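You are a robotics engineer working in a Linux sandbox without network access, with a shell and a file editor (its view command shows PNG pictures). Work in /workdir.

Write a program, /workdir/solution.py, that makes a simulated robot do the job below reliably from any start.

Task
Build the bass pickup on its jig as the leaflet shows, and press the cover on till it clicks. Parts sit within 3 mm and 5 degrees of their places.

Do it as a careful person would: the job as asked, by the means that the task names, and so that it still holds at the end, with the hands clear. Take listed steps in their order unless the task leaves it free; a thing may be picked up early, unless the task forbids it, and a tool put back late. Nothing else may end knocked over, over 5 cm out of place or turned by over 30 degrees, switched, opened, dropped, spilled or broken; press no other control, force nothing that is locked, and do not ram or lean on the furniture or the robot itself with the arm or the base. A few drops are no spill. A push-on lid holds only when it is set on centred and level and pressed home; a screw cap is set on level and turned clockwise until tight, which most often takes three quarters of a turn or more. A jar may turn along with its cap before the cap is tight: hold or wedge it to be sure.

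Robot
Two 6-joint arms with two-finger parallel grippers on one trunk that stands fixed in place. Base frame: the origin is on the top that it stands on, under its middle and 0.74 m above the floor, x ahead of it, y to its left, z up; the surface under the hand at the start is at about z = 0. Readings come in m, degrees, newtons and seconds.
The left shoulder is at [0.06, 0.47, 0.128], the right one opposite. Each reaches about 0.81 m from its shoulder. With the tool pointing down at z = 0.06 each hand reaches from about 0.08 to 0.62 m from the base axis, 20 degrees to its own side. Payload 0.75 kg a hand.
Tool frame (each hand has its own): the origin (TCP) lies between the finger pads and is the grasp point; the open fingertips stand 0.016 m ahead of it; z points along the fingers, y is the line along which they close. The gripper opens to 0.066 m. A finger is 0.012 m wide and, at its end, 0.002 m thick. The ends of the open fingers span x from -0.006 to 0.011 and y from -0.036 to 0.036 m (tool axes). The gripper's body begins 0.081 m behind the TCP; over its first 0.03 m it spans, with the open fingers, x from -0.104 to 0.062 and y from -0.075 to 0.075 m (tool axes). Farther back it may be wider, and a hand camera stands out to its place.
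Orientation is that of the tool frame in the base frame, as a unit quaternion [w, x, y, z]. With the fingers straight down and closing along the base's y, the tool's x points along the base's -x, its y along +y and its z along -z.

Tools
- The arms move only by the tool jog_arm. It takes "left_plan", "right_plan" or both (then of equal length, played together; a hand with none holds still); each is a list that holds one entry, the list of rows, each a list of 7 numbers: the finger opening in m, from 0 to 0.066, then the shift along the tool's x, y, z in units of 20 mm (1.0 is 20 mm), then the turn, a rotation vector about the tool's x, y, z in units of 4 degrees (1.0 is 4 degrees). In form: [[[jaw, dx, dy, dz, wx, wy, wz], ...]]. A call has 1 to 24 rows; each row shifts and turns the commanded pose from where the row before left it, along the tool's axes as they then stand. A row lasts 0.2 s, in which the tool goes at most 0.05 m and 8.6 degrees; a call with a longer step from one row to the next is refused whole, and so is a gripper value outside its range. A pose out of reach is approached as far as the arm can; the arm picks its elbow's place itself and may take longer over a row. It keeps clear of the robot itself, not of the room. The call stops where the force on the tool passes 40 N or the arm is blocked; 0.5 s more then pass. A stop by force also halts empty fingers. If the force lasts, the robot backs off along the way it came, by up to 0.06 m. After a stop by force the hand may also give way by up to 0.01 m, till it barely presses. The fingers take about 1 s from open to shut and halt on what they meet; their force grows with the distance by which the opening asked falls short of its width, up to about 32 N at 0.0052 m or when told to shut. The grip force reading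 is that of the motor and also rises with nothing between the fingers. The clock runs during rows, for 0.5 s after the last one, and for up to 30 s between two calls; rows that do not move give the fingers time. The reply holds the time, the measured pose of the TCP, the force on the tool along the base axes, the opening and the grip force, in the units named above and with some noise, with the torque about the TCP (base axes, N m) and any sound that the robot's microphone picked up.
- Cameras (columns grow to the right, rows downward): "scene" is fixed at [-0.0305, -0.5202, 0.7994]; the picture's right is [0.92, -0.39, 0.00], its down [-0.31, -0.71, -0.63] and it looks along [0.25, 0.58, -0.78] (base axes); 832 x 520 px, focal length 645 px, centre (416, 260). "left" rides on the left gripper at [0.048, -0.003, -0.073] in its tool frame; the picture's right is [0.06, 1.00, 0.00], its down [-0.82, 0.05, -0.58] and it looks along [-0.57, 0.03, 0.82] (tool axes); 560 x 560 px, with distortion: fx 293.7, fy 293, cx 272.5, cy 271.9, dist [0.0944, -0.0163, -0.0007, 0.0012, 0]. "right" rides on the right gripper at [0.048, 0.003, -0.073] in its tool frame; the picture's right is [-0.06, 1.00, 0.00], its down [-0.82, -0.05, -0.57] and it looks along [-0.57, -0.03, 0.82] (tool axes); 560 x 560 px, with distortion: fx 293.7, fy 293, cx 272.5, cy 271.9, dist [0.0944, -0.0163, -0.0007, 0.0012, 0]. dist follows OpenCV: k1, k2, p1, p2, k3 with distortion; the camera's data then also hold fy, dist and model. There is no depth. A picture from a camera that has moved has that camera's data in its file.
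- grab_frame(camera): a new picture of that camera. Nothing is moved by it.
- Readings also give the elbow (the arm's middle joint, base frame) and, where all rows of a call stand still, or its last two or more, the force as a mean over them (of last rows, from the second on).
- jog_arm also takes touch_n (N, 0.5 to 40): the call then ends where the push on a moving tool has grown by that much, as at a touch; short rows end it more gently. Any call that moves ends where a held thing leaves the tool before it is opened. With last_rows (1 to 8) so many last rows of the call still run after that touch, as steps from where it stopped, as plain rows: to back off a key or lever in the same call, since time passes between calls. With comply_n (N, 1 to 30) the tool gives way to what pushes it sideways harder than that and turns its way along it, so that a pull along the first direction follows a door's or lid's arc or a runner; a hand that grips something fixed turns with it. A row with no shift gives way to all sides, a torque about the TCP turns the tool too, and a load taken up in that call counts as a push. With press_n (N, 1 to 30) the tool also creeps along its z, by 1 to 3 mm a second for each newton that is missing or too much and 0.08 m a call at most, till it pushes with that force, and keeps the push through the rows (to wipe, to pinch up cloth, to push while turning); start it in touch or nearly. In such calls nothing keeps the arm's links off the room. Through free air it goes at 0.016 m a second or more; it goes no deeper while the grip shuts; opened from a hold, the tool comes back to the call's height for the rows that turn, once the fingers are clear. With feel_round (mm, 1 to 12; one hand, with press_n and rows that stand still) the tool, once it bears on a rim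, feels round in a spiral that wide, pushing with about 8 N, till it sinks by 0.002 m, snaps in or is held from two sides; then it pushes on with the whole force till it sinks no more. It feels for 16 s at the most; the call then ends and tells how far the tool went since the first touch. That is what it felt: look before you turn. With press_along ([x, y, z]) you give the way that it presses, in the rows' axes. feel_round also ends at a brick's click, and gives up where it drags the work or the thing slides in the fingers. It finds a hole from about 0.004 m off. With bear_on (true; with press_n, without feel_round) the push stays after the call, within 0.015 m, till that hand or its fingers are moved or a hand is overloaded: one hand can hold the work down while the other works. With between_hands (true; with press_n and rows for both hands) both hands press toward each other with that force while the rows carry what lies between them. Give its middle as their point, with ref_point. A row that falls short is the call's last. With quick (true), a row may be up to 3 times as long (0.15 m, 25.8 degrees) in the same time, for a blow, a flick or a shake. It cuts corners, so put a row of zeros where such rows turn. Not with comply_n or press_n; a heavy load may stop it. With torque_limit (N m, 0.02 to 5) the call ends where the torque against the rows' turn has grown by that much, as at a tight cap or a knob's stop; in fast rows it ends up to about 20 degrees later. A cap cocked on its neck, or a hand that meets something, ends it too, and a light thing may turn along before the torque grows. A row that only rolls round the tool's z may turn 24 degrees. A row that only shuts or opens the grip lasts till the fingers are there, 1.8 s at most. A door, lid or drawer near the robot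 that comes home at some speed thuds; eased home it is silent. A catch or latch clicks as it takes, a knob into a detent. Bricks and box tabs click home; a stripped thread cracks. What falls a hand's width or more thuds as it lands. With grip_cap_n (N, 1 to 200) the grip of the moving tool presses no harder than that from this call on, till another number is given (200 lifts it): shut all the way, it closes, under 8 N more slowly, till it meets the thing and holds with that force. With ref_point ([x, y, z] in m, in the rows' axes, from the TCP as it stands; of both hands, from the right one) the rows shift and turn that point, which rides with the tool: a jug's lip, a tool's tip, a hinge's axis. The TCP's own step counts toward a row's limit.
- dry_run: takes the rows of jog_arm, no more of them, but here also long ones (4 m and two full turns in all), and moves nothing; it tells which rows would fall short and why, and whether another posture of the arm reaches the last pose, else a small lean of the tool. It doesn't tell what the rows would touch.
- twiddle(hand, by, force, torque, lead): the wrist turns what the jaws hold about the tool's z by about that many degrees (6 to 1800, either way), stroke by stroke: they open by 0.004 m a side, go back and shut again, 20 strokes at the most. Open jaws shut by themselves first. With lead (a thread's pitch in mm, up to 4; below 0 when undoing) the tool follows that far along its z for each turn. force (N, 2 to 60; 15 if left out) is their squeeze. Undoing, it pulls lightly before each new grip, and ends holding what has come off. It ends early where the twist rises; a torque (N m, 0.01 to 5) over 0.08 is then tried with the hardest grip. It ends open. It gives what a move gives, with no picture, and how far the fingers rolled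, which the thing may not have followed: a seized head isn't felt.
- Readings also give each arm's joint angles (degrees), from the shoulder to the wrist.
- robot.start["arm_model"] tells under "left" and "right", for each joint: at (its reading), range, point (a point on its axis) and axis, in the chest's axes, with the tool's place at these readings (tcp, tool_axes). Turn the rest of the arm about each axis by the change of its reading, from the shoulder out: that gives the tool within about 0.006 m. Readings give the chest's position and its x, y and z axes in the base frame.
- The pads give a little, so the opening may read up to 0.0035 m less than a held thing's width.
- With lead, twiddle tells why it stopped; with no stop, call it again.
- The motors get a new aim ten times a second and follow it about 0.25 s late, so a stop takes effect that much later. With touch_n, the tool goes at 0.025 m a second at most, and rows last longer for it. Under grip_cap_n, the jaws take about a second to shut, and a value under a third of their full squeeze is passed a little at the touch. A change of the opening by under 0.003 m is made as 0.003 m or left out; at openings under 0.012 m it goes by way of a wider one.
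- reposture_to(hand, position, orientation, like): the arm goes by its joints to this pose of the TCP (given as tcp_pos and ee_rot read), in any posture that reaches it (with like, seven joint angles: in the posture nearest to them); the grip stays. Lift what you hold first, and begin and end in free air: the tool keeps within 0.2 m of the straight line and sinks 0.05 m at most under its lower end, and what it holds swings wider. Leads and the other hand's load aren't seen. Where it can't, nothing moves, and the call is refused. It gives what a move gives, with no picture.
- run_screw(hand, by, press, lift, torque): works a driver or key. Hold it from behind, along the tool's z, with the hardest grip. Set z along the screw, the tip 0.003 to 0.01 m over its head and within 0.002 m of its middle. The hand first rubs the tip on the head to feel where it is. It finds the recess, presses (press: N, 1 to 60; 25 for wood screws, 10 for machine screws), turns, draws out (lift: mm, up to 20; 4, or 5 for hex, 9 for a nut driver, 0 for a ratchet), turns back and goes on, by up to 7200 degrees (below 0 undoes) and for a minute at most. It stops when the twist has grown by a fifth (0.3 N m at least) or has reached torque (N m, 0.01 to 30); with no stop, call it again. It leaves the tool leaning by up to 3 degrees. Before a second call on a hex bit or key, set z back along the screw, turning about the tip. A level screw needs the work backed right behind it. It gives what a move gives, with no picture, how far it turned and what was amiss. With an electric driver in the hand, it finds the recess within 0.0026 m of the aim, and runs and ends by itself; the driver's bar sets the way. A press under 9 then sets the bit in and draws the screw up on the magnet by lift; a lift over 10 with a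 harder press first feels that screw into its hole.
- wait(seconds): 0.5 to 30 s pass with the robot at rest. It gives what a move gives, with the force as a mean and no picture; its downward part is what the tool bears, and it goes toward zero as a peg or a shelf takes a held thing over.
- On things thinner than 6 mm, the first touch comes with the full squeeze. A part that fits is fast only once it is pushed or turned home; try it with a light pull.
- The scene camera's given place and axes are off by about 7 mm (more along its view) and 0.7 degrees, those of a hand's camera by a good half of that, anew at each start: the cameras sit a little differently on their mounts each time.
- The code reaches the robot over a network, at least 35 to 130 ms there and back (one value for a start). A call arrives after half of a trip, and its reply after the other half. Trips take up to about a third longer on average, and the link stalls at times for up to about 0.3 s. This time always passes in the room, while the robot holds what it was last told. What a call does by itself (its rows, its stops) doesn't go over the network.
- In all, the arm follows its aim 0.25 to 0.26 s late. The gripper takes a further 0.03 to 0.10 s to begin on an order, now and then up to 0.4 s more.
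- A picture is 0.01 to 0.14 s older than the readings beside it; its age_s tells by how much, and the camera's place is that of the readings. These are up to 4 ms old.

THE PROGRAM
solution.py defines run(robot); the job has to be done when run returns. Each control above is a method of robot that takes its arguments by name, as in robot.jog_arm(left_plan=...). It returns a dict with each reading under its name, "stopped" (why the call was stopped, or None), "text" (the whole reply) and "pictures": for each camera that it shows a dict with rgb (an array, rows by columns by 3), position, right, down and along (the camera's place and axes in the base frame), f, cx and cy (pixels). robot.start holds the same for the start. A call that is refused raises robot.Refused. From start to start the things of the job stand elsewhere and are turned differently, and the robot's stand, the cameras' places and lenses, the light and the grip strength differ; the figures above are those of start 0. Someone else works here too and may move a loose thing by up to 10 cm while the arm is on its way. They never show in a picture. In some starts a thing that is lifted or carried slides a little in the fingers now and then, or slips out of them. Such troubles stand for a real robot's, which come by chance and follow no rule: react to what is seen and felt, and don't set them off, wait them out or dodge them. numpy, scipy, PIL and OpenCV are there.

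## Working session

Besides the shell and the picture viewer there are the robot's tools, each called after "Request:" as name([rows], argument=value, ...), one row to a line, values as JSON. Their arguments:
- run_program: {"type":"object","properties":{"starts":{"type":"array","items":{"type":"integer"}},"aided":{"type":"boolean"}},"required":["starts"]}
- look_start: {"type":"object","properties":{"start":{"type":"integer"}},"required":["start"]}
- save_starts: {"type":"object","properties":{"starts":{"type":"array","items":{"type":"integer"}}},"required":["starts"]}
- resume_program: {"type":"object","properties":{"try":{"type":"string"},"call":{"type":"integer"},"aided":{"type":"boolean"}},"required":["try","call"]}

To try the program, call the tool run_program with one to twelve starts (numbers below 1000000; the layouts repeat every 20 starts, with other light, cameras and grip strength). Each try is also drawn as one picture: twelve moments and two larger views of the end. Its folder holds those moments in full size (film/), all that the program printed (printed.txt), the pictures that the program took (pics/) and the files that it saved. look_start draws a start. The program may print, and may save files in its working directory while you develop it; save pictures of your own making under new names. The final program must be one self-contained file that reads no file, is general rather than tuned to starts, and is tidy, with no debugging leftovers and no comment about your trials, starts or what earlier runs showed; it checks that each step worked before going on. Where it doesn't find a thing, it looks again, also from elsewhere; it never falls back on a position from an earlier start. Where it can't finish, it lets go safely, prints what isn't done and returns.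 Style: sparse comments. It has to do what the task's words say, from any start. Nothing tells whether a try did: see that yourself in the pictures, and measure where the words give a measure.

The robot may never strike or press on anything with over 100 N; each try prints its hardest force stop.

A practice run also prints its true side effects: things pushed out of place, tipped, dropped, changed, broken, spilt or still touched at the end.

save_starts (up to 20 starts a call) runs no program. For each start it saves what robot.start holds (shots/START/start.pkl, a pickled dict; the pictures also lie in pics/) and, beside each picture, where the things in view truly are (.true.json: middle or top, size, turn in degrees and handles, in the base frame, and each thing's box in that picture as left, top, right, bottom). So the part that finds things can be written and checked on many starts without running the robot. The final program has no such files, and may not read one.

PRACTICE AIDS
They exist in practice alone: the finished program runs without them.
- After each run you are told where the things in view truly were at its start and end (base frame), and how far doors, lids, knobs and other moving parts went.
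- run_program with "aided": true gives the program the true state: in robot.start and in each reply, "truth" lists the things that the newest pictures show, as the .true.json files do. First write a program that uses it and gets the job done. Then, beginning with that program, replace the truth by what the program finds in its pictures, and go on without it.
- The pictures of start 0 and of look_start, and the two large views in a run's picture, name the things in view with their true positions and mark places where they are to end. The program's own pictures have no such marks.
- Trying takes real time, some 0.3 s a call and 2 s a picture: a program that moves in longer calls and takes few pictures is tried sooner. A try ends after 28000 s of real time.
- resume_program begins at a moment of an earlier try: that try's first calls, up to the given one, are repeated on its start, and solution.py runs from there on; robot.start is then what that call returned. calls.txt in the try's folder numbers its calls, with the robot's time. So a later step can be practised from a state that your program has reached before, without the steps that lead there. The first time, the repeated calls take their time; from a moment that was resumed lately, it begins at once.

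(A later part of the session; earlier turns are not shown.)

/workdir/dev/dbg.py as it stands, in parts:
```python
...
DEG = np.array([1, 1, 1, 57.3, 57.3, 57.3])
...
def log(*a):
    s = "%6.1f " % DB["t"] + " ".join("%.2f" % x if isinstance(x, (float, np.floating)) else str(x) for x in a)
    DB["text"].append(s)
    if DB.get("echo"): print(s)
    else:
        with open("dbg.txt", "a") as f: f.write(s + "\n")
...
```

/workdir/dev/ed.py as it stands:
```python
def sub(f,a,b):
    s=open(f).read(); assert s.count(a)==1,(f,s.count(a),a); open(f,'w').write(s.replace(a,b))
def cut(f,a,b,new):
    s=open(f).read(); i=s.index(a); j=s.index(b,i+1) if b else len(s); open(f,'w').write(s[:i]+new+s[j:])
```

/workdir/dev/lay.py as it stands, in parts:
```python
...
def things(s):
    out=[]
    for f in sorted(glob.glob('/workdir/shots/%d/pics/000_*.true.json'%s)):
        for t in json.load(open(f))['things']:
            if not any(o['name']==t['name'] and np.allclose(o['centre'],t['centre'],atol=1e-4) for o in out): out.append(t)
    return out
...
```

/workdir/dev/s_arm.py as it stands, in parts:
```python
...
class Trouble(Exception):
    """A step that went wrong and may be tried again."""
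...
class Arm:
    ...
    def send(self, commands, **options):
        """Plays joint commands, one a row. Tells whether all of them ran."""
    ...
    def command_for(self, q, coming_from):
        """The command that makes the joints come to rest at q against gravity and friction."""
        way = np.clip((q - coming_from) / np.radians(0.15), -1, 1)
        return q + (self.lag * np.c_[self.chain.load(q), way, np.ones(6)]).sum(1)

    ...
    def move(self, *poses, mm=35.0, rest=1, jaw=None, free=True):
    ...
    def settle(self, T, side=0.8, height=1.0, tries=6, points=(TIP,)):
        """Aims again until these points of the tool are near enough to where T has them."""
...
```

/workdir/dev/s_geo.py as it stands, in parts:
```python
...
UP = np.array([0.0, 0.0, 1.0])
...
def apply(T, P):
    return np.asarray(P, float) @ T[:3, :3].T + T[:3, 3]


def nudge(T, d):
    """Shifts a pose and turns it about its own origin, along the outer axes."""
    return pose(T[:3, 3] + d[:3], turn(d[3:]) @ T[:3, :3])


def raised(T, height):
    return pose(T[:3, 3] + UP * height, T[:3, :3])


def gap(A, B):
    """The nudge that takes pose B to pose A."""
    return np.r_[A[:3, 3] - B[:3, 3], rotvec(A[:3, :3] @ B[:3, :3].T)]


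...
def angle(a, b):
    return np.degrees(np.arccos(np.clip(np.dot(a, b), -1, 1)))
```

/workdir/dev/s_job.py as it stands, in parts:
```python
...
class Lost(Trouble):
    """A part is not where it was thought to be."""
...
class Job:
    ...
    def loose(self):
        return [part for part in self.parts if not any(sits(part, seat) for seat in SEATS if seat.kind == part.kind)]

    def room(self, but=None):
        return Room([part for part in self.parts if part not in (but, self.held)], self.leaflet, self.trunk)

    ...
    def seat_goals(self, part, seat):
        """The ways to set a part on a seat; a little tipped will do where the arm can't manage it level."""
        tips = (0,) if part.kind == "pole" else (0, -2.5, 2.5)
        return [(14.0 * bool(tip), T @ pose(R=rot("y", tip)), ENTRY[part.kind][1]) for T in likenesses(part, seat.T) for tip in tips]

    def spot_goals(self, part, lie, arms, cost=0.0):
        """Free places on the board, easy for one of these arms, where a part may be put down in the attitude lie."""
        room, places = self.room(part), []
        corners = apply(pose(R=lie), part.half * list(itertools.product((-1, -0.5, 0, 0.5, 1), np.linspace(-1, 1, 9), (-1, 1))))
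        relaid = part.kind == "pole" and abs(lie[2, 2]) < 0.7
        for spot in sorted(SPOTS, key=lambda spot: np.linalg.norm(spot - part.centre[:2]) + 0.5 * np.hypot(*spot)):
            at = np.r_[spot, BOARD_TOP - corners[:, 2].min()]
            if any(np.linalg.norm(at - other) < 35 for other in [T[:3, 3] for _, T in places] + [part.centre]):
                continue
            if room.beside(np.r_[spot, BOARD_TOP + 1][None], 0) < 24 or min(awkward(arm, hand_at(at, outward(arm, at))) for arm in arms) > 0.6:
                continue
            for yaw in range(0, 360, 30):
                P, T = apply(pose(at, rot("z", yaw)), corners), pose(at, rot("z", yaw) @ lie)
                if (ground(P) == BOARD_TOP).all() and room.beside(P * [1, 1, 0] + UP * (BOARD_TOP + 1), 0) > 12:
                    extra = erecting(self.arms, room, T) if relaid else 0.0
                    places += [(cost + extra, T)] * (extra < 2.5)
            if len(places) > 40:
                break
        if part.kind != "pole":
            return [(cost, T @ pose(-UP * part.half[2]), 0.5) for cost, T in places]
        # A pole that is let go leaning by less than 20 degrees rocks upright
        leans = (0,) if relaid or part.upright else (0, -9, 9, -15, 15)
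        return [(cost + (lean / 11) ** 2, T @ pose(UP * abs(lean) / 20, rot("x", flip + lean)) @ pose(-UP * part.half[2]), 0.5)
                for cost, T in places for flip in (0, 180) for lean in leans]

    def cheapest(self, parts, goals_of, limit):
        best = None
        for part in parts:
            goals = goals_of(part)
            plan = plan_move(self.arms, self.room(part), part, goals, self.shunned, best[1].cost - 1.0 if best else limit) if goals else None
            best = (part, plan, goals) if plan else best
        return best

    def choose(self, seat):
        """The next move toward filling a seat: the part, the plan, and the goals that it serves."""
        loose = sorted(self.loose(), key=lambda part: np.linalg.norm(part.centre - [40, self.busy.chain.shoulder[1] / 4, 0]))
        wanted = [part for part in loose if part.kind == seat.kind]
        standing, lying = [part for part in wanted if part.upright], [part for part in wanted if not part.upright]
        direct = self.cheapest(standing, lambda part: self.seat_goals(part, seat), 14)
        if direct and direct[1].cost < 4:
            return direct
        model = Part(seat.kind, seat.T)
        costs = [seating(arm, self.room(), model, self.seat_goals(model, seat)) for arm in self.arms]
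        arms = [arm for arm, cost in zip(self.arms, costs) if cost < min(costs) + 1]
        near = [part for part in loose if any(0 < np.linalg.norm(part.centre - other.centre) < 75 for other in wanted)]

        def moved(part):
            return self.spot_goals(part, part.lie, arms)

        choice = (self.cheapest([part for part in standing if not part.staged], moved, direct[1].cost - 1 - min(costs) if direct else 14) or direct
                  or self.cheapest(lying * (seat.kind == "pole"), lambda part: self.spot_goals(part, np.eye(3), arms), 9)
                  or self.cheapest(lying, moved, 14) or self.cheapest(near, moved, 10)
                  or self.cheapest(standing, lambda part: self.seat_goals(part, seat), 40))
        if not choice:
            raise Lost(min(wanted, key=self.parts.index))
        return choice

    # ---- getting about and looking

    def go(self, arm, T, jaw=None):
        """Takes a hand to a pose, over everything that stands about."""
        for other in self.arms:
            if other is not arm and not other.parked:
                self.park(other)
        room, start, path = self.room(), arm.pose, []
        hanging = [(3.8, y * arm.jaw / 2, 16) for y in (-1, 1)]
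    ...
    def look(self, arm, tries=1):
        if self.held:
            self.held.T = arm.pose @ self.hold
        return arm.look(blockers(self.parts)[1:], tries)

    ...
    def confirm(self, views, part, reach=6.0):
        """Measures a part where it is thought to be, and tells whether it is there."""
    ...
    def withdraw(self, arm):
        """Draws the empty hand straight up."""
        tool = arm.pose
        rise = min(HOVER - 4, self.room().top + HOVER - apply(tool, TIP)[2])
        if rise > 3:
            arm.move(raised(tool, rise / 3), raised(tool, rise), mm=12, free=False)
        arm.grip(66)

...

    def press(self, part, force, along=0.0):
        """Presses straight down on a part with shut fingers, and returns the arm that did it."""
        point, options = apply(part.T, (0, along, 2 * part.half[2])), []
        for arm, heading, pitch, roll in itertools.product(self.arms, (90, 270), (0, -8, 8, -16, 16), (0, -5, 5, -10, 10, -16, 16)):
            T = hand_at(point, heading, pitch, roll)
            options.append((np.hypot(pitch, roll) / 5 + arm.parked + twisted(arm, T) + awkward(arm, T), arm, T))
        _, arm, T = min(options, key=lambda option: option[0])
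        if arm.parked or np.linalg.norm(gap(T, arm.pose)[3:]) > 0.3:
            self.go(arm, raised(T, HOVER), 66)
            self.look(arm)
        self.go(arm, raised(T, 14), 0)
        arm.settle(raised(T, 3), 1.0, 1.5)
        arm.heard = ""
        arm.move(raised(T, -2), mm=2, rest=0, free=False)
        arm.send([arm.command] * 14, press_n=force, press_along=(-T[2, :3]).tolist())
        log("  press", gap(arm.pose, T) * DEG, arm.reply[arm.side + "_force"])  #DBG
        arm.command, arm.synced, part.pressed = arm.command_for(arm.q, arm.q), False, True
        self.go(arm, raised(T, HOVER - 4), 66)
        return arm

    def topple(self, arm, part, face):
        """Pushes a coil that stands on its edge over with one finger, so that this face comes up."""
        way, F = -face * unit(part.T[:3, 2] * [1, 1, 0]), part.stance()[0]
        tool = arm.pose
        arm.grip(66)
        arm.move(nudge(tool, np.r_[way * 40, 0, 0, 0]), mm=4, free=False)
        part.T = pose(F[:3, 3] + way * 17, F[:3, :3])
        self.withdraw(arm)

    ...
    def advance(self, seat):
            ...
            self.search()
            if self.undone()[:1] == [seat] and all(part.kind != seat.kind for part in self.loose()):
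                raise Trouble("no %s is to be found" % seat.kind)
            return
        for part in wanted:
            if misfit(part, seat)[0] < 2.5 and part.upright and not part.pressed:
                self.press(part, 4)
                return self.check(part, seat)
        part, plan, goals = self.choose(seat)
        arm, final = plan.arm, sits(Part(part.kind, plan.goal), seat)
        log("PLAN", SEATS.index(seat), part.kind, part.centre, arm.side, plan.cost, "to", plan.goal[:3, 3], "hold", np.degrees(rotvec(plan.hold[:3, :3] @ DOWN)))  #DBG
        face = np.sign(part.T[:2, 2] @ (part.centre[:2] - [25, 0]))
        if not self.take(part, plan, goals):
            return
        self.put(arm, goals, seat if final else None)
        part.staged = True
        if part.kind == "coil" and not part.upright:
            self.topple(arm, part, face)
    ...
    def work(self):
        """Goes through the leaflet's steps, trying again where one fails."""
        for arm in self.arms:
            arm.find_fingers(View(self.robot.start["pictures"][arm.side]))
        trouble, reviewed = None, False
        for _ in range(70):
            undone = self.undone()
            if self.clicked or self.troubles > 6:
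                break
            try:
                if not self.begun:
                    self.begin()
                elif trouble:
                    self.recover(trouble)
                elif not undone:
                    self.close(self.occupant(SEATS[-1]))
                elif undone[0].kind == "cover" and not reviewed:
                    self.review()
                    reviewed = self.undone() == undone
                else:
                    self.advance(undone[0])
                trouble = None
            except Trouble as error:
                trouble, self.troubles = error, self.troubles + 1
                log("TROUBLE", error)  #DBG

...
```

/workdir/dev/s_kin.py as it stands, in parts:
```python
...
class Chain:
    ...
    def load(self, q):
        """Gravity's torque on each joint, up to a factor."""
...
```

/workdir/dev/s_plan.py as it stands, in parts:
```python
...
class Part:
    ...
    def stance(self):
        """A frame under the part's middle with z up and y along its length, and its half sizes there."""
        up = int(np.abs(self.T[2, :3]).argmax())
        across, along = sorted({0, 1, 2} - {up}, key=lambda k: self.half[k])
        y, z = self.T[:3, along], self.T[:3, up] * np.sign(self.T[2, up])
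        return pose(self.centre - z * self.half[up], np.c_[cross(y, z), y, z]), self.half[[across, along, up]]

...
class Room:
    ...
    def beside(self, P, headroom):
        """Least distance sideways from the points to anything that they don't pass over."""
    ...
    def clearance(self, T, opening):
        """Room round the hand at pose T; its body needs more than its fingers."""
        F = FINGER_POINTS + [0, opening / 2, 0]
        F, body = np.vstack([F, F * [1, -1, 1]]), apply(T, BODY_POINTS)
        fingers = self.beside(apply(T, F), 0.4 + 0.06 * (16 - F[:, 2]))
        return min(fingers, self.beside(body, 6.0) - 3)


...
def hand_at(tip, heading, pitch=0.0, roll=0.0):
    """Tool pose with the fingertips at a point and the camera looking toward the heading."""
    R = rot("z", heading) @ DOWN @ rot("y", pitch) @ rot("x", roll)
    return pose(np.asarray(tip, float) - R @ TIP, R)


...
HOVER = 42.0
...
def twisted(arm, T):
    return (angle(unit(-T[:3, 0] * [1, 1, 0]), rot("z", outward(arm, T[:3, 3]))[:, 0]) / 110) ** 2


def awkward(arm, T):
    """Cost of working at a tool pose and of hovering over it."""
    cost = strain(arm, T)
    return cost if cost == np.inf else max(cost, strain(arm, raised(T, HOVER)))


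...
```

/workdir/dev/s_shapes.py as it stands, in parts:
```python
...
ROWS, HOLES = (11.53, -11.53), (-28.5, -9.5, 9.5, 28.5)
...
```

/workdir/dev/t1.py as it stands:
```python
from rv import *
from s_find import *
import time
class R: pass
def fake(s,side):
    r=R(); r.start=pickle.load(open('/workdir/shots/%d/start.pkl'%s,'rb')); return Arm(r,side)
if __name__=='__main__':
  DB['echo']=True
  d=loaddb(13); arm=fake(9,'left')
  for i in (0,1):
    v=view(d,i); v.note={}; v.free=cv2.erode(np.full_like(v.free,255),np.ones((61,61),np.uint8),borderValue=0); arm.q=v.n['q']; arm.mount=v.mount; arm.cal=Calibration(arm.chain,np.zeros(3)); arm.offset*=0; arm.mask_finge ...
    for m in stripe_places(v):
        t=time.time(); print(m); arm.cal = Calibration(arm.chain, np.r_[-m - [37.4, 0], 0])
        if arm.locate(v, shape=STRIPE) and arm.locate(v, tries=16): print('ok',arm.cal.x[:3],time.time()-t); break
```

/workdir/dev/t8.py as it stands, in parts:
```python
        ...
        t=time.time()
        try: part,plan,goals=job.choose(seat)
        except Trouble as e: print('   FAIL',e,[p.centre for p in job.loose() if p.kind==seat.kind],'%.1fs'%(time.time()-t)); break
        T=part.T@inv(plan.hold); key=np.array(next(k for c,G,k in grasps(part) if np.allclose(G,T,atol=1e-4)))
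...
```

```bash
cd /workdir/dev; python - <<'E'
from ed import *
sub('s_job.py','places += [(cost + extra, T)] * (extra < 2.5)','places += [(cost + extra, T)] if extra < 2.5 else []')
E
(W=-0.6 python t8.py 9 13 7 10 5 8 11 > o1.txt 2>&1 &  W=-0.6 python t8.py 16 18 12 14 17 19 1 > o2.txt 2>&1; wait); cut -c1-125 o1.txt o2.txt
```

```text
== 9 [151. -45.] 13
  basep  [-45 205]    l cost 5.4 key [270.  -21.    8.    0.    2.8] open 57 -> [ 0  0 31] stop 4.2 12.1s
  magne  [ 31 205]    l cost 0.1 key [270.    0.    0.    0.    3.6] open 23 -> [75  0 13] stop 0.0 12.7s
  magne  [75  0]      r cost 3.7 key [ 90.  -28.    0.    0.    2.8] open 23 -> [ 0  0 33] stop 0.0 2.9s
  coil   [131  -3]    r cost 4.5 key [ 90. -14.  -8.   0.   6.] open 34 -> [-12   0  38] stop 0.0 17.3s
  coil   [ 60 116]    r cost 3.4 key [90.   0.  -4.   0.   3.2] open 34 -> [12  0 38] stop 3.8 1.6s
  pole   [-106 -199]  r cost 3.0 key [-27.   0.   0.   9.] open 22 -> [-12 -28  33] stop 8.8 1.6s
  pole   [-136 -192]  r cost 4.3 key [-36.   0.   0.   9.] open 22 -> [-12 -10  33] stop 8.8 3.4s
  pole   [-146 -150]  r cost 5.8 key [-45.   0.   0.   9.] open 22 -> [-12  10  33] stop 8.8 2.0s
  pole  _[-100 -130]  r cost 6.6 key [270.  -33.    0.   -7.    6.7] open 22 -> [ 75 -50  18] stop 0.0 8.4s
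  pole  _[ 75 -60]    r cost 4.6 key [270.  26.   0.   0.   8.] open 22 -> [ 74 -19  33] stop 0.0 11.6s
  cover  [  81 -294]  r cost 2.8 key [270.   0.  -8.   0.   9.] open 63 -> [ 0  0 33] stop 0.0 0.8s
== 13 [151.   5.] 12
  basep  [-45 205]    l cost 3.8 key [270.  -21.    4.    0.    5.2] open 57 -> [ 0  0 31] stop 3.2 0.8s
  magne  [ 31 205]    l cost 3.6 key [270.  -14.    8.    0.    2.8] open 23 -> [ 0  0 33] stop 1.4 2.4s
  coil   [130  -6]    l cost 4.1 key [ 90. -21.   8.   0.   6.] open 34 -> [-12   0  38] stop 0.0 15.4s
  coil   [134 245]    l cost 3.4 key [ 90.  -14.    4.    0.    3.2] open 34 -> [12  0 38] stop 4.3 2.1s
  pole   [   2 -265]  r cost 1.7 key [9. 0. 0. 9.] open 22 -> [12 10 33] stop 7.5 2.1s
  pole   [ -77 -118]  r cost 2.8 key [-27.   0.   0.   9.] open 22 -> [12 28 33] stop 8.8 2.0s
  pole   [-70 -63]    r cost 3.2 key [-27.   0.   0.   9.] open 22 -> [-12 -28  33] stop 8.8 2.8s
  pole   [ -78 -182]  r cost 2.8 key [-27.   0.   0.   9.] open 22 -> [-12 -10  33] stop 8.8 2.0s
  pole   [  11 -302]  r cost 2.5 key [-18.   0.   0.   9.] open 22 -> [-12  10  33] stop 7.5 1.0s
== 7 [251.   5.] 13
  pole  _[ 150 -217]  r cost 8.8 key [ 90.  -33.    0.    7.    6.7] open 22 -> [ 114 -238   33] stop 0.0 12.8s
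== 10 [251.   5.] 13
  coil   [  85 -139]  r cost 0.5 key [90.  0.  0.  0.  6.] open 34 -> [-12   0  38] stop 0.0 5.9s
   FAIL the coil is not where it should be [array([153.  , 154.  ,   6.15])] 19.8s
== 5 [201. -45.] 13
  pole   [-74  49]    r cost 2.5 key [-18.   0.   0.   9.] open 22 -> [-12  28  33] stop 7.5 0.6s
== 8 [201.   5.] 13
  pole   [-102 -172]  r cost 2.2 key [-18.   0.   0.   9.] open 22 -> [-12 -28  33] stop 7.5 0.8s
  pole   [-130 -113]  r cost 2.9 key [-27.   0.   0.   9.] open 22 -> [-12  28  33] stop 8.8 0.8s
== 11 [201. -95.] 13
== 16 [251.   5.] 13
  pole  _[-100 -118]  r cost 1.7 key [270.  -9.   0.  -4.   8.] open 22 -> [  60 -131   18] stop 0.0 8.4s
  pole  _[  55 -140]  r cost 4.7 key [270.  18.   0.  -4.   8.] open 22 -> [ 74 -58  33] stop 0.0 5.0s
== 18 [251.   5.] 13
  pole  _[-100 -236]  r cost 0.9 key [90.  0.  0. -4.  8.] open 22 -> [  75 -110   18] stop 0.0 8.3s
  pole  _[  75 -100]  r cost 5.3 key [90. 26.  0.  7.  8.] open 22 -> [ 76 -21  14] stop 0.2 16.7s
== 12 [201. -95.] 13
== 14 [201. -45.] 13
  pole   [ -54 -279]  r cost 0.4 key [0. 0. 0. 9.] open 22 -> [12 28 33] stop 7.5 2.1s
  pole   [ -98 -116]  r cost 3.7 key [-18.   0.   0.   9.] open 16 -> [-12  10  33] stop 7.5 1.1s
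  pole   [-127 -131]  r cost 2.7 key [-27.   0.   0.   9.] open 22 -> [-12  28  33] stop 8.8 0.6s
== 17 [201. -45.] 13
== 19 [251.   5.] 13
== 1 [251.   5.] 13
```

```bash
cd /workdir/dev; python - <<'E'
from t8 import *
for s in range(20):
    T=things(s); p=[t for t in T if t['name']=='pickup baseplate'][0]; j=np.array(p['centre'])*1000-[-45,205,0]; j[2]=0
    print(s,[(t['name'][7:11],np.round(np.array(t['centre'])*1000-j).astype(int).tolist(),round(t['yaw']),round(t['tilt'])) for t in T if t['name'] in('pickup coil','pickup cover')], [(np.round(np.array(t['centre'])*1000-j).astype(int).tolist(),round(t['yaw'])) for t in T if 'leaf' in t['name']])
E
```

```text
0 [('coil', [125, -63, 19], 179, 0), ('coil', [127, 67, 19], 77, 0), ('cove', [94, -238, 23], -2, 0)] [([286, 15, 133], -89)]
1 [('coil', [127, -74, 19], 56, 0), ('coil', [67, 110, 19], -163, 0), ('cove', [113, -206, 23], -36, 0)] [([285, 0, 133], -90)]
2 [('coil', [110, 203, 19], -55, 0), ('coil', [121, -27, 19], -120, 0), ('cove', [103, -201, 23], 117, 0)] [([276, 22, 133], -93)]
3 [('coil', [88, 131, 19], 127, 0), ('coil', [125, 6, 19], -63, 0), ('cove', [77, -233, 23], 179, 0)] [([278, -61, 133], -89)]
4 [('coil', [232, 263, 6], -146, 0), ('coil', [162, 87, 11], 92, 90), ('cove', [89, -253, 23], -34, 0)] [([278, -8, 133], -91)]
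5 [('coil', [103, 215, 19], -90, 0), ('coil', [116, 104, 19], -91, 0), ('cove', [-32, -299, 18], -13, 15)] [([255, -15, 133], -90)]
6 [('coil', [103, 215, 19], -90, 0), ('coil', [127, 106, 19], -108, 0), ('cove', [100, -177, 23], 38, 0)] [([280, -31, 133], -85)]
7 [('coil', [136, 256, 19], 40, 0), ('coil', [116, -153, 19], 117, 0), ('cove', [63, -300, 19], 127, 11)] [([274, -11, 133], -91)]
8 [('coil', [98, 17, 19], 43, 0), ('coil', [114, -111, 19], -5, 0), ('cove', [78, -231, 23], -26, 0)] [([280, -1, 133], -88)]
9 [('coil', [60, 116, 19], 170, 0), ('coil', [131, -3, 19], 108, 0), ('cove', [81, -294, 20], 54, 12)] [([276, -11, 133], -90)]
10 [('coil', [153, 154, 6], -90, 0), ('coil', [85, -139, 19], -168, 0), ('cove', [19, -294, 18], -6, 18)] []
11 [('coil', [94, 48, 19], 132, 0), ('coil', [94, 129, 19], 14, 0), ('cove', [80, -180, 23], -90, 0)] [([274, -54, 133], -92)]
12 [('coil', [80, -51, 19], -75, 0), ('coil', [113, 92, 19], -90, 0), ('cove', [82, -267, 23], -178, 0)] []
13 [('coil', [134, 245, 19], 171, 0), ('coil', [130, -6, 19], 138, 0), ('cove', [-105, -296, 17], -176, 11)] [([285, 0, 133], -90)]
14 [('coil', [128, 227, 19], -159, 0), ('coil', [119, -135, 19], 175, 0), ('cove', [67, -258, 23], -72, 0)] []
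15 [('coil', [121, 253, 19], -23, 0), ('coil', [118, 7, 19], -118, 0), ('cove', [80, -180, 23], -90, 0)] [([280, -15, 133], -89)]
16 [('coil', [123, -122, 19], 17, 0), ('coil', [123, 100, 19], -78, 0), ('cove', [65, -302, 19], 125, 10)] [([285, -13, 133], -88)]
17 [('coil', [107, -43, 19], 16, 0), ('coil', [135, 32, 19], -146, 0), ('cove', [90, -188, 23], 16, 0)] [([285, 0, 133], -90)]
18 [('coil', [138, 203, 19], -45, 0), ('coil', [109, -73, 19], 37, 0), ('cove', [80, -180, 23], -90, 0)] [([285, 0, 133], -90)]
19 [('coil', [124, 234, 19], -73, 0), ('coil', [119, -44, 19], 18, 0), ('cove', [129, -200, 23], -3, 0)] [([285, 0, 133], -90)]
```

Request:
look_start(start=10)

```text
time: 0.0
left_tcp_pos: [0.3952, 0.4696, 0.2431]
left_ee_rot: [-0.011, 0.004, 1.0, 0.001]
left_force: [-0.1, 0.1, 0.6]
left_wrist_torque: [-0.05, -0.04, -0.02]
left_grip_width: 0.066
left_grip_force: 0.1
left_joint angles: [0.2, -3.8, 0.0, 91.6, -0.1, 93.4, -0.3]
left_elbow: [0.0999, 0.4699, 0.431]
right_tcp_pos: [0.3948, -0.4169, 0.2504]
right_ee_rot: [-0.011, -0.001, 1.0, -0.002]
right_force: [-0.8, -0.4, 0.5]
right_wrist_torque: [-0.01, -0.01, 0.0]
right_grip_width: 0.066
right_grip_force: 0.1
right_joint angles: [9.1, -3.0, 0.0, 89.3, -0.1, 94.9, 8.9]
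right_elbow: [0.1031, -0.4631, 0.4311]
chest position: [0.0, -0.0, 0.128]
chest axes: [[1.0, 0.0, 0.0], [0.0, 1.0, 0.0], [0.0, 0.0, 1.0]]
pictures: runs/025_start10/pics/000_scene.png, runs/025_start10/pics/000_right.png, runs/025_start10/pics/000_left.png
```

```bash
cd /workdir/dev; python - <<'E'
import cv2,json,glob
im=cv2.imread('/workdir/shots/10/pics/000_scene.png')
for t in json.load(open('/workdir/shots/10/pics/000_scene.true.json'))['things']:
    if 'coil' in t['name']: print(t)
    if 'coil' in t['name'] and t['centre'][1]>0: b=[v for k,v in t.items() if 'box' in k][0]
x,y=int((b[0]+b[2])/2),int((b[1]+b[3])/2)
c=im[max(y-60,0):y+60,max(x-90,0):x+90]; cv2.imwrite('a.png',cv2.resize(c,None,fx=5,fy=5,interpolation=cv2.INTER_CUBIC))
E
```

```text
{'name': 'pickup coil', 'centre': [0.404, 0.159, 0.006], 'size': [0.084, 0.022, 0.012], 'yaw': -90.0, 'tilt': 0, 'foot_top_z': [0.0, 0.012], 'box': [192, 321, 241, 358]}
{'name': 'pickup coil', 'centre': [0.336, -0.134, 0.019], 'size': [0.084, 0.022, 0.012], 'yaw': -168.0, 'tilt': 0, 'foot_top_z': [0.013, 0.025], 'box': [355, 248, 400, 272]}
```

View /workdir/dev/a.png

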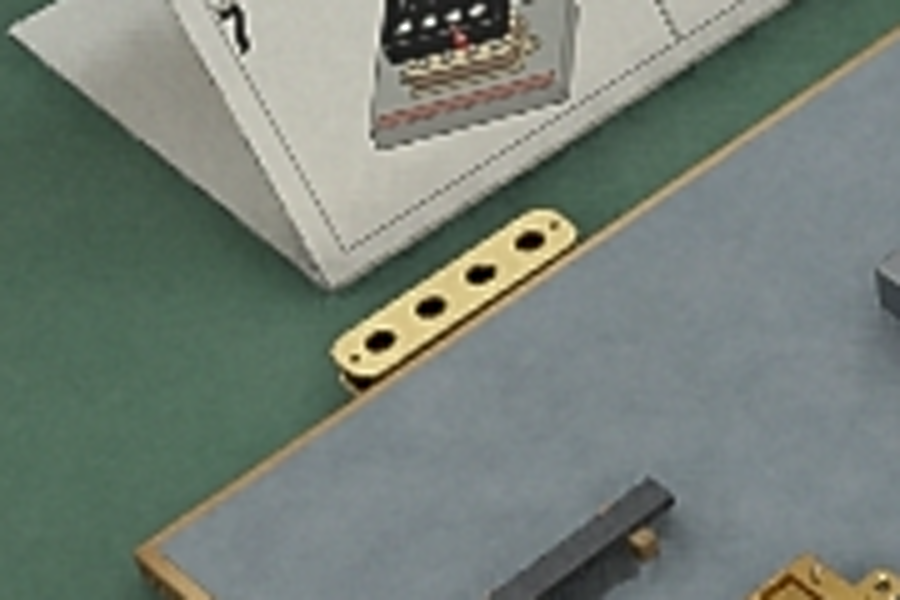

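```bash
cd /workdir/dev; python - <<'E'
from ed import *
cut('s_job.py','        near = [part for part in loose','    # ---- getting about','''
        def moved(part):
            return self.spot_goals(part, part.lie, arms)

        return (self.cheapest([part for part in standing if not part.staged], moved, direct[1].cost - 1 - min(costs) if direct else 14) or direct
                or self.cheapest(lying * (seat.kind == "pole"), lambda part: self.spot_goals(part, np.eye(3), arms), 9)
                or self.cheapest(lying, moved, 14) or self.cheapest(standing, lambda part: self.seat_goals(part, seat), 40))

''')
cut('s_job.py','    def press(self','    def topple','''    def toucher(self, poses, room=None):
        """Of these poses for shut fingers, the easiest and the arm for it."""
        options = [(angle(T[:3, 2], -UP) / 5 + arm.parked + twisted(arm, T) + awkward(arm, T), arm, T)
                   for T in poses if room is None or room.clearance(T, 0) > 1 for arm in self.arms]
        cost, arm, T = min(options, key=lambda option: option[0], default=(np.inf, None, None))
        if cost == np.inf:
            raise Trouble("a part is out of reach")
        if arm.parked or np.linalg.norm(gap(T, arm.pose) * [1, 1, 0, 100, 100, 100]) > 30:
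            self.go(arm, raised(T, HOVER), 66)
            self.look(arm)
        self.go(arm, raised(T, 14), 0)
        arm.settle(raised(T, 4), 1.0, 1.5)
        return arm, T

    def press(self, part, force, along=0.0):
        """Presses straight down on a part with shut fingers, and returns the arm that did it."""
        point = apply(part.T, (0, along, 2 * part.half[2]))
        arm, T = self.toucher([hand_at(point, *lean) for lean in itertools.product((90, 270), (0, -8, 8, -16, 16), (0, -5, 5, -10, 10, -16, 16))])
        arm.heard = ""
        arm.move(raised(T, -2), mm=2, rest=0, free=False)
        arm.send([arm.command] * 14, press_n=force, press_along=(-T[2, :3]).tolist())
        log("  press", gap(arm.pose, T) * DEG, arm.reply[arm.side + "_force"])  #DBG
        arm.command, arm.synced, part.pressed = arm.command_for(arm.q, arm.q), False, True
        self.go(arm, raised(T, HOVER - 4), 66)
        return arm

    def drag(self, part):
        """Draws a part away from what leaves no room for a finger beside it. Tells whether there was such a thing."""
        room, (F, half) = self.room(part), part.stance()
        left, right = (room.beside(apply(F, [(x, y * half[1], 1) for y in (-0.6, 0, 0.6)]), 0) for x in (-half[0], half[0]))
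        if min(left, right) > 8 or abs(right - left) < 4:
            return False
        way = F[:3, 0] * [1, 1, 0] * np.clip((right - left) / 2, -9, 9)
        # A corner of the fingertips hooks into a hole of a coil; other parts go by friction
        point = apply(F, (0, HOLES[1] * (part.kind == "coil"), 2 * half[2]))
        heading = np.degrees(np.arctan2(F[1, 1], F[0, 1]))
        poses = [hand_at(point, *lean) for lean in itertools.product((heading, heading + 180), (-22, 22), (0, -8, 8, -16, 16))]
        arm, T = self.toucher([nudge(T, np.r_[T[:2, 0] * np.sign(T[2, 0]) * 2.3, 0, 0, 0, 0]) for T in poses], room)
        arm.move(raised(T, -1.5), mm=2, rest=0, free=False)
        log("  hooked", gap(arm.pose, T) * DEG, way)  #DBG
        arm.move(nudge(T, np.r_[way * 1.25 - 1.5 * UP, 0, 0, 0]), mm=2, free=False)
        part.T = nudge(part.T, np.r_[way, 0, 0, 0])
        self.withdraw(arm)
        if not self.confirm([self.look(arm)], part, 16.0):
            raise Lost(part)
        return True

''')
sub('s_job.py','''        part, plan, goals = self.choose(seat)
''','''        choice = self.choose(seat)
        if not choice and any(self.drag(part) for part in wanted):
            return
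        near = [part for part in self.loose() if any(0 < np.linalg.norm(part.centre - other.centre) < 60 for other in wanted)]
        choice = choice or self.cheapest(near, lambda part: self.spot_goals(part, part.lie, self.arms), 10)
        if not choice:
            raise Lost(wanted[0])
        part, plan, goals = choice
''')
sub('s_job.py','"""The next move toward filling a seat: the part, the plan, and the goals that it serves."""','"""The next move toward filling a seat, if there is one: the part, the plan, and the goals that it serves."""')
sub('s_job.py','self.troubles > 6','self.troubles > 8')
sub('t8.py',"try: part,plan,goals=job.choose(seat)\n        except Trouble as e:","try: part,plan,goals=job.choose(seat)\n        except TypeError as e:")
E
./mk
```

```text
1902 ../solution.py
```

Request:
run_program(starts=[70,84,85,87])

```text
start 70: the program ran to its end; ended at 823 s after 568 calls; force stops 0; side effects: none; picture: runs/026_start70/film.png
truly, at the start (base frame, m): pickup baseplate middle [0.206, 0.21, 0.027], turned -90.0 degrees; bar magnet middle [0.281, 0.21, 0.023], turned -90.0 degrees; pickup coil middle [0.404, 0.159, 0.006], turned -90.0 degrees; pickup coil middle [0.336, -0.134, 0.019], turned -168.0 degrees; pole piece middle [0.27, -0.202, 0.023], turned -94.0 degrees; pole piece middle [0.269, -0.113, 0.023], turned -67.0 degrees; pole piece middle [0.139, -0.164, 0.01], turned 64.0 degrees; pole piece middle [0.151, -0.217, 0.005], turned 86.0 degrees; pole piece middle [0.149, -0.128, 0.01], turned 142.0 degrees; pole piece middle [0.179, -0.131, 0.023], turned -49.0 degrees; pole piece middle [0.129, -0.201, 0.01], turned -147.0 degrees; pole piece middle [0.147, -0.262, 0.01], turned -76.0 degrees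; pickup cover middle [0.27, -0.289, 0.018], turned -6.0 degrees; pickup jig middle [0.251, 0.005, 0.026], turned -90.0 degrees; pickup work board middle [0.276, 0.005, 0.011], turned -90.0 degrees; bass pickup leaflet middle [0.534, -0.032, 0.133], turned -91.0 degrees
truly, at the end (base frame, m): pickup baseplate middle [0.251, 0.006, 0.037], turned -90.0 degrees; bar magnet middle [0.251, 0.006, 0.035], turned -90.0 degrees; pickup coil middle [0.263, 0.006, 0.044], turned -90.0 degrees; pickup coil middle [0.239, 0.006, 0.044], turned -90.0 degrees; pole piece middle [0.263, -0.003, 0.043], turned -73.0 degrees; pole piece middle [0.263, -0.022, 0.043], turned -75.0 degrees; pole piece middle [0.239, 0.034, 0.043], turned -90.0 degrees; pole piece middle [0.263, 0.016, 0.043], turned -39.0 degrees; pole piece middle [0.239, -0.004, 0.043], turned -117.0 degrees; pole piece middle [0.239, 0.015, 0.043], turned -13.0 degrees; pickup cover middle [0.251, 0.006, 0.042], turned 90.0 degrees; flannel middle [0.365, 0.433, 0.02], its own corners [[0.36, 0.536, 0.001], [0.299, 0.426, 0.002], [0.37, 0.309, 0.014], [0.435, 0.53, 0.001]], 30% lying open; sanding block middle [0.626, -0.445, 0.015], turned -15.0 degrees; tall glass middle [0.614, -0.624, 0.075], turned -90.0 degrees
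The pickup is built and its cover has clicked on.

start 84: the program ran to its end; ended at 457 s after 205 calls; force stops 0; side effects: none; picture: runs/026_start84/film.png
truly, at the start (base frame, m): pickup baseplate middle [0.206, 0.21, 0.027], turned -90.0 degrees; bar magnet middle [0.281, 0.21, 0.023], turned -90.0 degrees; pickup coil middle [0.483, 0.268, 0.006], turned -146.0 degrees; pickup coil middle [0.413, 0.092, 0.011], turned 92.0 degrees; pole piece middle [0.125, -0.151, 0.01], turned 175.0 degrees; pole piece middle [0.177, -0.116, 0.023], turned 61.0 degrees; pole piece middle [0.121, -0.128, 0.01], turned 92.0 degrees; pole piece middle [0.284, -0.177, 0.023], turned 64.0 degrees; pole piece middle [0.179, -0.051, 0.023], turned 59.0 degrees; pole piece middle [0.228, 0.126, 0.023], turned 45.0 degrees; pole piece middle [0.248, -0.202, 0.023], turned -90.0 degrees; pole piece middle [0.155, -0.244, 0.01], turned -114.0 degrees; pickup cover middle [0.34, -0.248, 0.023], turned -34.0 degrees; pickup jig middle [0.251, 0.005, 0.026], turned -90.0 degrees; pickup work board middle [0.276, 0.005, 0.011], turned -90.0 degrees; bass pickup leaflet middle [0.529, -0.003, 0.133], turned -91.0 degrees
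truly, at the end (base frame, m): pickup baseplate middle [0.251, 0.005, 0.037], turned -90.0 degrees; bar magnet middle [0.251, 0.005, 0.035], turned -90.0 degrees; pickup coil middle [0.483, 0.268, 0.006], turned -146.0 degrees; pickup coil middle [0.239, 0.005, 0.044], turned 90.0 degrees; pole piece middle [0.125, -0.151, 0.01], turned 175.0 degrees; pole piece middle [0.177, -0.116, 0.023], turned 61.0 degrees; pole piece middle [0.121, -0.128, 0.01], turned 92.0 degrees; pole piece middle [0.284, -0.177, 0.023], turned 64.0 degrees; pole piece middle [0.179, -0.051, 0.023], turned 59.0 degrees; pole piece middle [0.216, 0.119, 0.018], turned 120.0 degrees; pole piece middle [0.248, -0.202, 0.023], turned -90.0 degrees; pole piece middle [0.155, -0.244, 0.01], turned -114.0 degrees; pickup cover middle [0.34, -0.248, 0.023], turned -34.0 degrees; flannel middle [0.365, 0.433, 0.02], its own corners [[0.36, 0.536, 0.001], [0.299, 0.426, 0.002], [0.37, 0.309, 0.014], [0.435, 0.53, 0.001]], 30% lying open; sanding block middle [0.626, -0.445, 0.015], turned -15.0 degrees; tall glass middle [0.615, -0.623, 0.075], turned -90.0 degrees
Not done: 1 of 2 coil not in place, 8 of 8 pole not in place, 1 of 1 cover not in place, cover not clicked on

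start 85: the program ran to its end; ended at 616 s after 432 calls; force stops 0; side effects: none; picture: runs/026_start85/film.png
truly, at the start (base frame, m): pickup baseplate middle [0.156, 0.16, 0.027], turned -90.0 degrees; bar magnet middle [0.231, 0.16, 0.023], turned -90.0 degrees; pickup coil middle [0.304, 0.17, 0.019], turned -90.0 degrees; pickup coil middle [0.317, 0.059, 0.019], turned -91.0 degrees; pole piece middle [0.178, -0.142, 0.023], turned -156.0 degrees; pole piece middle [0.124, -0.224, 0.023], turned -34.0 degrees; pole piece middle [0.1, -0.25, 0.01], turned -55.0 degrees; pole piece middle [0.154, -0.288, 0.023], turned -90.0 degrees; pole piece middle [0.127, 0.004, 0.023], turned -30.0 degrees; pole piece middle [0.098, -0.205, 0.01], turned 58.0 degrees; pole piece middle [0.17, 0.053, 0.023], turned 35.0 degrees; pole piece middle [0.276, -0.331, 0.01], turned -14.0 degrees; pickup cover middle [0.169, -0.344, 0.018], turned -13.0 degrees; flannel middle [0.315, 0.383, 0.02], its own corners [[0.31, 0.486, 0.001], [0.249, 0.376, 0.002], [0.32, 0.259, 0.014], [0.385, 0.48, 0.001]], 30% lying open; glue bottle middle [0.586, 0.685, 0.088], turned -70.0 degrees; art brush middle [0.579, -0.66, 0.125], turned 5.0 degrees
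truly, at the end (base frame, m): pickup baseplate middle [0.201, -0.045, 0.037], turned -90.0 degrees; pickup coil middle [0.212, -0.045, 0.044], turned -90.0 degrees; pickup coil middle [0.189, -0.045, 0.044], turned -90.0 degrees; pole piece middle [0.212, -0.055, 0.043], turned -144.0 degrees; pole piece middle [0.212, -0.036, 0.043], turned -53.0 degrees; pole piece middle [0.189, -0.055, 0.043], turned -153.0 degrees; pole piece middle [0.212, -0.017, 0.043], turned -60.0 degrees; pole piece middle [0.189, -0.017, 0.043], turned 31.0 degrees; pole piece middle [0.189, -0.074, 0.043], turned 129.0 degrees; pole piece middle [0.212, -0.074, 0.043], turned 56.0 degrees; pole piece middle [0.188, -0.036, 0.043], turned 60.0 degrees; pickup cover middle [0.169, -0.344, 0.018], turned -12.0 degrees; flannel middle [0.315, 0.383, 0.02], its own corners [[0.31, 0.486, 0.001], [0.249, 0.376, 0.002], [0.32, 0.259, 0.014], [0.385, 0.48, 0.001]], 30% lying open; sanding block middle [0.576, -0.495, 0.015], turned -15.0 degrees; art brush middle [0.579, -0.66, 0.125], turned 5.0 degrees; art brush middle [0.586, -0.67, 0.126], turned 9.0 degrees
Not done: 1 of 1 cover not in place, cover not clicked on

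start 87: the program ran to its end; ended at 804 s after 524 calls; force stops 0; side effects: none; picture: runs/026_start87/film.png
truly, at the start (base frame, m): pickup baseplate middle [0.206, 0.21, 0.027], turned -90.0 degrees; bar magnet middle [0.281, 0.21, 0.023], turned -90.0 degrees; pickup coil middle [0.387, 0.261, 0.019], turned 40.0 degrees; pickup coil middle [0.367, -0.148, 0.019], turned 117.0 degrees; pole piece middle [0.175, -0.111, 0.023], turned 95.0 degrees; pole piece middle [0.165, -0.136, 0.023], turned -13.0 degrees; pole piece middle [0.259, 0.106, 0.023], turned -97.0 degrees; pole piece middle [0.401, -0.213, 0.005], turned -89.0 degrees; pole piece middle [0.28, -0.173, 0.023], turned -65.0 degrees; pole piece middle [0.107, -0.163, 0.01], turned 68.0 degrees; pole piece middle [0.139, -0.191, 0.01], turned 159.0 degrees; pole piece middle [0.164, -0.266, 0.023], turned 22.0 degrees; pickup cover middle [0.314, -0.295, 0.019], turned 127.0 degrees; pickup jig middle [0.251, 0.005, 0.026], turned -90.0 degrees; pickup work board middle [0.276, 0.005, 0.011], turned -90.0 degrees; bass pickup leaflet middle [0.525, -0.007, 0.133], turned -91.0 degrees
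truly, at the end (base frame, m): pickup baseplate middle [0.252, 0.006, 0.037], turned -90.0 degrees; pickup coil middle [0.24, 0.005, 0.044], turned -90.0 degrees; pickup coil middle [0.263, 0.005, 0.044], turned 90.0 degrees; pole piece middle [0.263, -0.004, 0.043], turned 107.0 degrees; pole piece middle [0.263, 0.015, 0.043], turned 5.0 degrees; pole piece middle [0.24, -0.004, 0.043], turned -122.0 degrees; pole piece middle [0.241, 0.034, 0.043], turned -75.0 degrees; pole piece middle [0.263, -0.023, 0.043], turned -42.0 degrees; pole piece middle [0.24, 0.015, 0.043], turned 28.0 degrees; pole piece middle [0.263, 0.034, 0.043], turned 180.0 degrees; pole piece middle [0.24, -0.023, 0.043], turned 64.0 degrees; pickup cover middle [0.252, 0.006, 0.042], turned -90.0 degrees; flannel middle [0.365, 0.433, 0.02], its own corners [[0.36, 0.536, 0.001], [0.299, 0.426, 0.002], [0.37, 0.309, 0.014], [0.435, 0.53, 0.001]], 30% lying open; sanding block middle [0.626, -0.445, 0.015], turned -15.0 degrees; art brush middle [0.621, -0.643, 0.126], turned -72.0 degrees; tall glass middle [0.614, -0.624, 0.075], turned -90.0 degrees
The pickup is built and its cover has clicked on.
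```

```bash
cd /workdir/dev; for s in 70 84 85 87; do echo == $s; ./lg 26_$s s 100 | grep -v "PLAN.* pole.*cost" | sed 's/ hold .*//' | awk '{$1=$1};1' | grep -v "PLAN [0-9]* pole.*32.9" ; done
```

```text
== 70
47.7 STOCK [('baseplate', [-45, 205, 24], '', 0.79), ('magnet', [30, 205, 24], '', 0.78), ('coil',
47.7 PLAN 0 baseplate [-44.81 204.99 24.4 ] left 0.10 to [ 0. 0. 31.]
90.5 PLAN 1 magnet [ 30.3 205.5 23.6] left 0.17 to [ 0. 0. 32.9]
127.9 PLAN 2 coil [ 85.4 -139.34 19.33] right 0.46 to [-11.53 0. 37.65]
200.4 hooked [ 0.23 -0.31 -0.97 -0.19 -0.13 0.06] [ 9. -0.04 -0. ]
206.9 PLAN 3 coil [161.39 151.42 6.93] left 2.32 to [11.53 0. 37.65]
245.4 before release False [ 0.3 -0.26 6.54 -0.15 -0.35 0.15] [6.64 6.44]
269.9 before release False [ 0.25 -0.59 6.47 -0.22 -0.3 0.04] [6.62 6.33]
292.1 before release False [ 0.33 -1.15 6.53 -0.09 -0.19 0. ] [6.6 6.47]
316.5 before release False [-0.15 0.61 5.13 -0.08 -0.26 -0.07] [5.18 5.08]
341.3 before release False [ 0.1 -0.35 6.5 -0.18 -0.29 0.02] [6.62 6.37]
364.1 before release False [ 0.54 -1.11 6.51 -0.14 -0.02 -0.02] [6.6 6.41]
366.3 TROUBLE the coil would not go in
378.4 PLAN 3 coil [73.66 79.96 19.15] left 1.15 to [11.53 0. 37.65]
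391.5 reply: [('stopped in row 6 (left hand)', 'the held thing left the tool; the commanded pose
391.5 STOP left stopped in row 6 (left hand): the held thing left the tool; the commanded pose is n
391.5 TROUBLE the left arm was stopped
407.4 STOCK [('cover', [19, -294, 19], '', 0.82), ('pole', [-112, -170, 10], '', 0.73), ('pole', [-
407.4 PLAN 3 coil [70.53 76.28 19.8 ] left 2.81 to [11.53 0. 37.65]
654.1 PLAN 11 pole [-100.45 -223.09 4.78] right 0.78 to [ 50. -148.66 17.75]
688.4 PLAN 11 pole [ 52.83 -140.29 17.69] right 4.75 to [ 36.29 -102.24 14.09]
764.0 PLAN 12 cover [ 18.99 -294.39 19.06] right 0.74 to [ 0. 0. 32.9]
812.5 reply: [('heard', 'snap')]
812.5 press [ 0.73 0.9 -0.43 1.45 -0.62 0.03] [-3.1, -10.0, 31.9]
822.7 REAL 1024 {'reposture_to': 4, 'jog_arm': 739, 'grab_frame': 159} cpu 114
== 84
46.1 STOCK [('baseplate', [-45, 205, 24], '', 0.73), ('magnet', [31, 205, 23], '', 0.61), ('cover'
46.1 PLAN 0 baseplate [-44.51 204.94 24.38] left 0.11 to [ 0. 0. 31.]
101.3 PLAN 1 magnet [ 30.7 205.4 23.38] left 0.17 to [ 0. 0. 32.9]
140.9 PLAN 2 coil [163.25 87.07 11. ] left 0.39 to [69.67 56.92 23.9 ]
170.2 TROUBLE the coil is not where it should be
182.4 STOCK [('cover', [89, -253, 23], '', 0.91), ('pole', [-126, -156, 10], '', 0.81), ('pole', [-
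182.4 PLAN 2 coil [75.33 59.81 24.7 ] left 0.00 to [49.67 96.92 23.9 ]
218.2 TROUBLE the coil is not where it should be
230.5 STOCK [('cover', [89, -253, 23], '', 0.91), ('pole', [-126, -156, 10], '', 0.81), ('pole', [-
230.5 PLAN 2 coil [ 55.04 100.46 24.3 ] left 0.00 to [ 9.67 136.93 23.9 ]
272.0 PLAN 2 coil [ -0.8 131.6 19.76] left 2.65 to [-11.53 0. 37.65]
298.0 TROUBLE a part is out of reach
324.0 TROUBLE a part is out of reach
346.3 TROUBLE a part is out of reach
369.0 TROUBLE a part is out of reach
386.9 TROUBLE a part is out of reach
409.6 TROUBLE a part is out of reach
433.2 TROUBLE a part is out of reach
456.8 REAL 637 {'reposture_to': 2, 'jog_arm': 315, 'grab_frame': 79} cpu 225
== 85
44.5 STOCK [('baseplate', [-45, 205, 24], '', 0.79), ('magnet', [31, 205, 23], '', 0.7), ('coil',
44.5 PLAN 0 baseplate [-44.57 204.84 23.85] left 0.06 to [ 0. 0. 31.]
93.4 PLAN 1 magnet [ 30.56 205.5 23.36] left 0.10 to [ 0. 0. 32.9]
132.0 PLAN 2 coil [116.46 104.61 19.78] left 0.68 to [-11.53 0. 37.65]
147.3 reply: [('stopped in row 5 (left hand)', 'the held thing left the tool; the commanded pose
147.3 STOP left stopped in row 5 (left hand): the held thing left the tool; the commanded pose is n
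147.3 TROUBLE the left arm was stopped
164.2 STOCK [('coil', [104, 215, 19], '', 0.93), ('cover', [-32, -299, 19], '', 0.86), ('pole', [-1
164.2 PLAN 2 coil [114.82 106.95 19.72] right 1.24 to [-11.53 0. 37.65]
215.6 PLAN 3 coil [103.62 215.16 19.25] left 1.55 to [11.53 0. 37.65]
539.7 PLAN 12 cover [ -31.75 -299.01 19.12] right 1.81 to [ 0. 0. 32.9]
549.0 STOP right None ["row 11 (row 11: the arm would meet the robot's body; short by 0.009 m and 1
549.0 TROUBLE the right arm was stopped
552.0 PLAN 12 cover [ -31.75 -299.01 19.12] right 1.51 to [ 0. 0. 32.9]
557.8 STOP right None ["row 1 (row 1: the arm would meet the robot's body; short by 0.012 m and 1.0
557.8 TROUBLE the right arm was stopped
560.7 PLAN 12 cover [ -31.4 -299.27 18. ] right 1.56 to [ 0. 0. 32.9]
566.7 STOP right None ["row 1 (row 1: the arm would meet the robot's body; short by 0.011 m and 0.0
566.7 TROUBLE the right arm was stopped
569.6 PLAN 12 cover [ -31.35 -299.33 18.15] right 1.56 to [ 0. 0. 32.9]
575.4 STOP right None ["row 1 (row 1: the arm would meet the robot's body; short by 0.012 m and 1.0
575.4 TROUBLE the right arm was stopped
578.4 PLAN 12 cover [ -31.39 -299.3 18.08] right 1.57 to [ 0. 0. 32.9]
584.2 STOP right None ["row 1 (row 1: the arm would meet the robot's body; short by 0.011 m and 0.0
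584.2 TROUBLE the right arm was stopped
587.1 PLAN 12 cover [ -31.42 -299.29 18.15] right 1.57 to [ 0. 0. 32.9]
592.9 STOP right None ["row 1 (row 1: the arm would meet the robot's body; short by 0.011 m and 0.0
592.9 TROUBLE the right arm was stopped
595.8 PLAN 12 cover [ -31.36 -299.37 18.28] right 1.56 to [ 0. 0. 32.9]
601.7 STOP right None ["row 1 (row 1: the arm would meet the robot's body; short by 0.011 m and 0.0
601.7 TROUBLE the right arm was stopped
604.6 PLAN 12 cover [ -31.43 -299.35 18.2 ] right 1.59 to [ 0. 0. 32.9]
610.5 STOP right None ["row 1 (row 1: the arm would meet the robot's body; short by 0.011 m and 1.0
610.5 TROUBLE the right arm was stopped
615.7 REAL 752 {'reposture_to': 7, 'jog_arm': 522, 'grab_frame': 134} cpu 73
== 87
48.4 STOCK [('baseplate', [-45, 205, 24], '', 0.82), ('magnet', [31, 205, 24], '', 0.81), ('coil',
48.4 PLAN 0 baseplate [-44.83 205.06 24.12] left 0.11 to [ 0. 0. 31.]
90.3 PLAN 1 magnet [ 30.51 205.47 23.54] left 0.18 to [ 0. 0. 32.9]
126.0 PLAN 2 coil [136.72 256.19 19.33] left 0.46 to [-11.53 0. 37.65]
157.4 PLAN 3 coil [ 116.45 -153.31 19.59] right 1.86 to [11.53 0. 37.65]
274.6 before release False [-0.59 -0.89 10.8 -1.2 0.77 -0.07] [10.81 10.79]
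460.3 PLAN 11 pole [ 151.06 -217.24 4.65] right 8.26 to [ 113.71 -237.76 33.41]
509.3 before release False [ 1.67 -0.44 3.74 0.47 0.03 -0.03] [3.74]
529.4 before release False [ 1.52 0.39 3.7 0.51 -0.27 -0.47] [3.7]
548.6 before release False [-0.52 -0.17 3.86 0.47 0.35 -0.27] [3.86]
569.7 before release False [ 0.62 0.36 3.91 0.49 -0.11 -0.26] [3.91]
591.4 before release False [-0.08 -0.26 3.78 0.41 -0.45 -0.56] [3.78]
612.6 before release False [-0.28 0.49 3.86 0.78 -0.58 -0.48] [3.86]
614.5 TROUBLE the pole would not go in
629.4 PLAN 11 pole [ 154.18 -219.18 4.72] right 7.80 to [ 113.71 -237.76 33.41]
732.8 PLAN 12 cover [ 63.29 -300.74 19.53] right 0.84 to [ 0. 0. 32.9]
793.4 reply: [('heard', 'snap')]
793.4 press [ 2.52 1.07 -0.14 1.29 -0.75 -0.13] [-3.6, -9.9, 31.4]
803.6 REAL 967 {'reposture_to': 3, 'jog_arm': 711, 'grab_frame': 150} cpu 92
```

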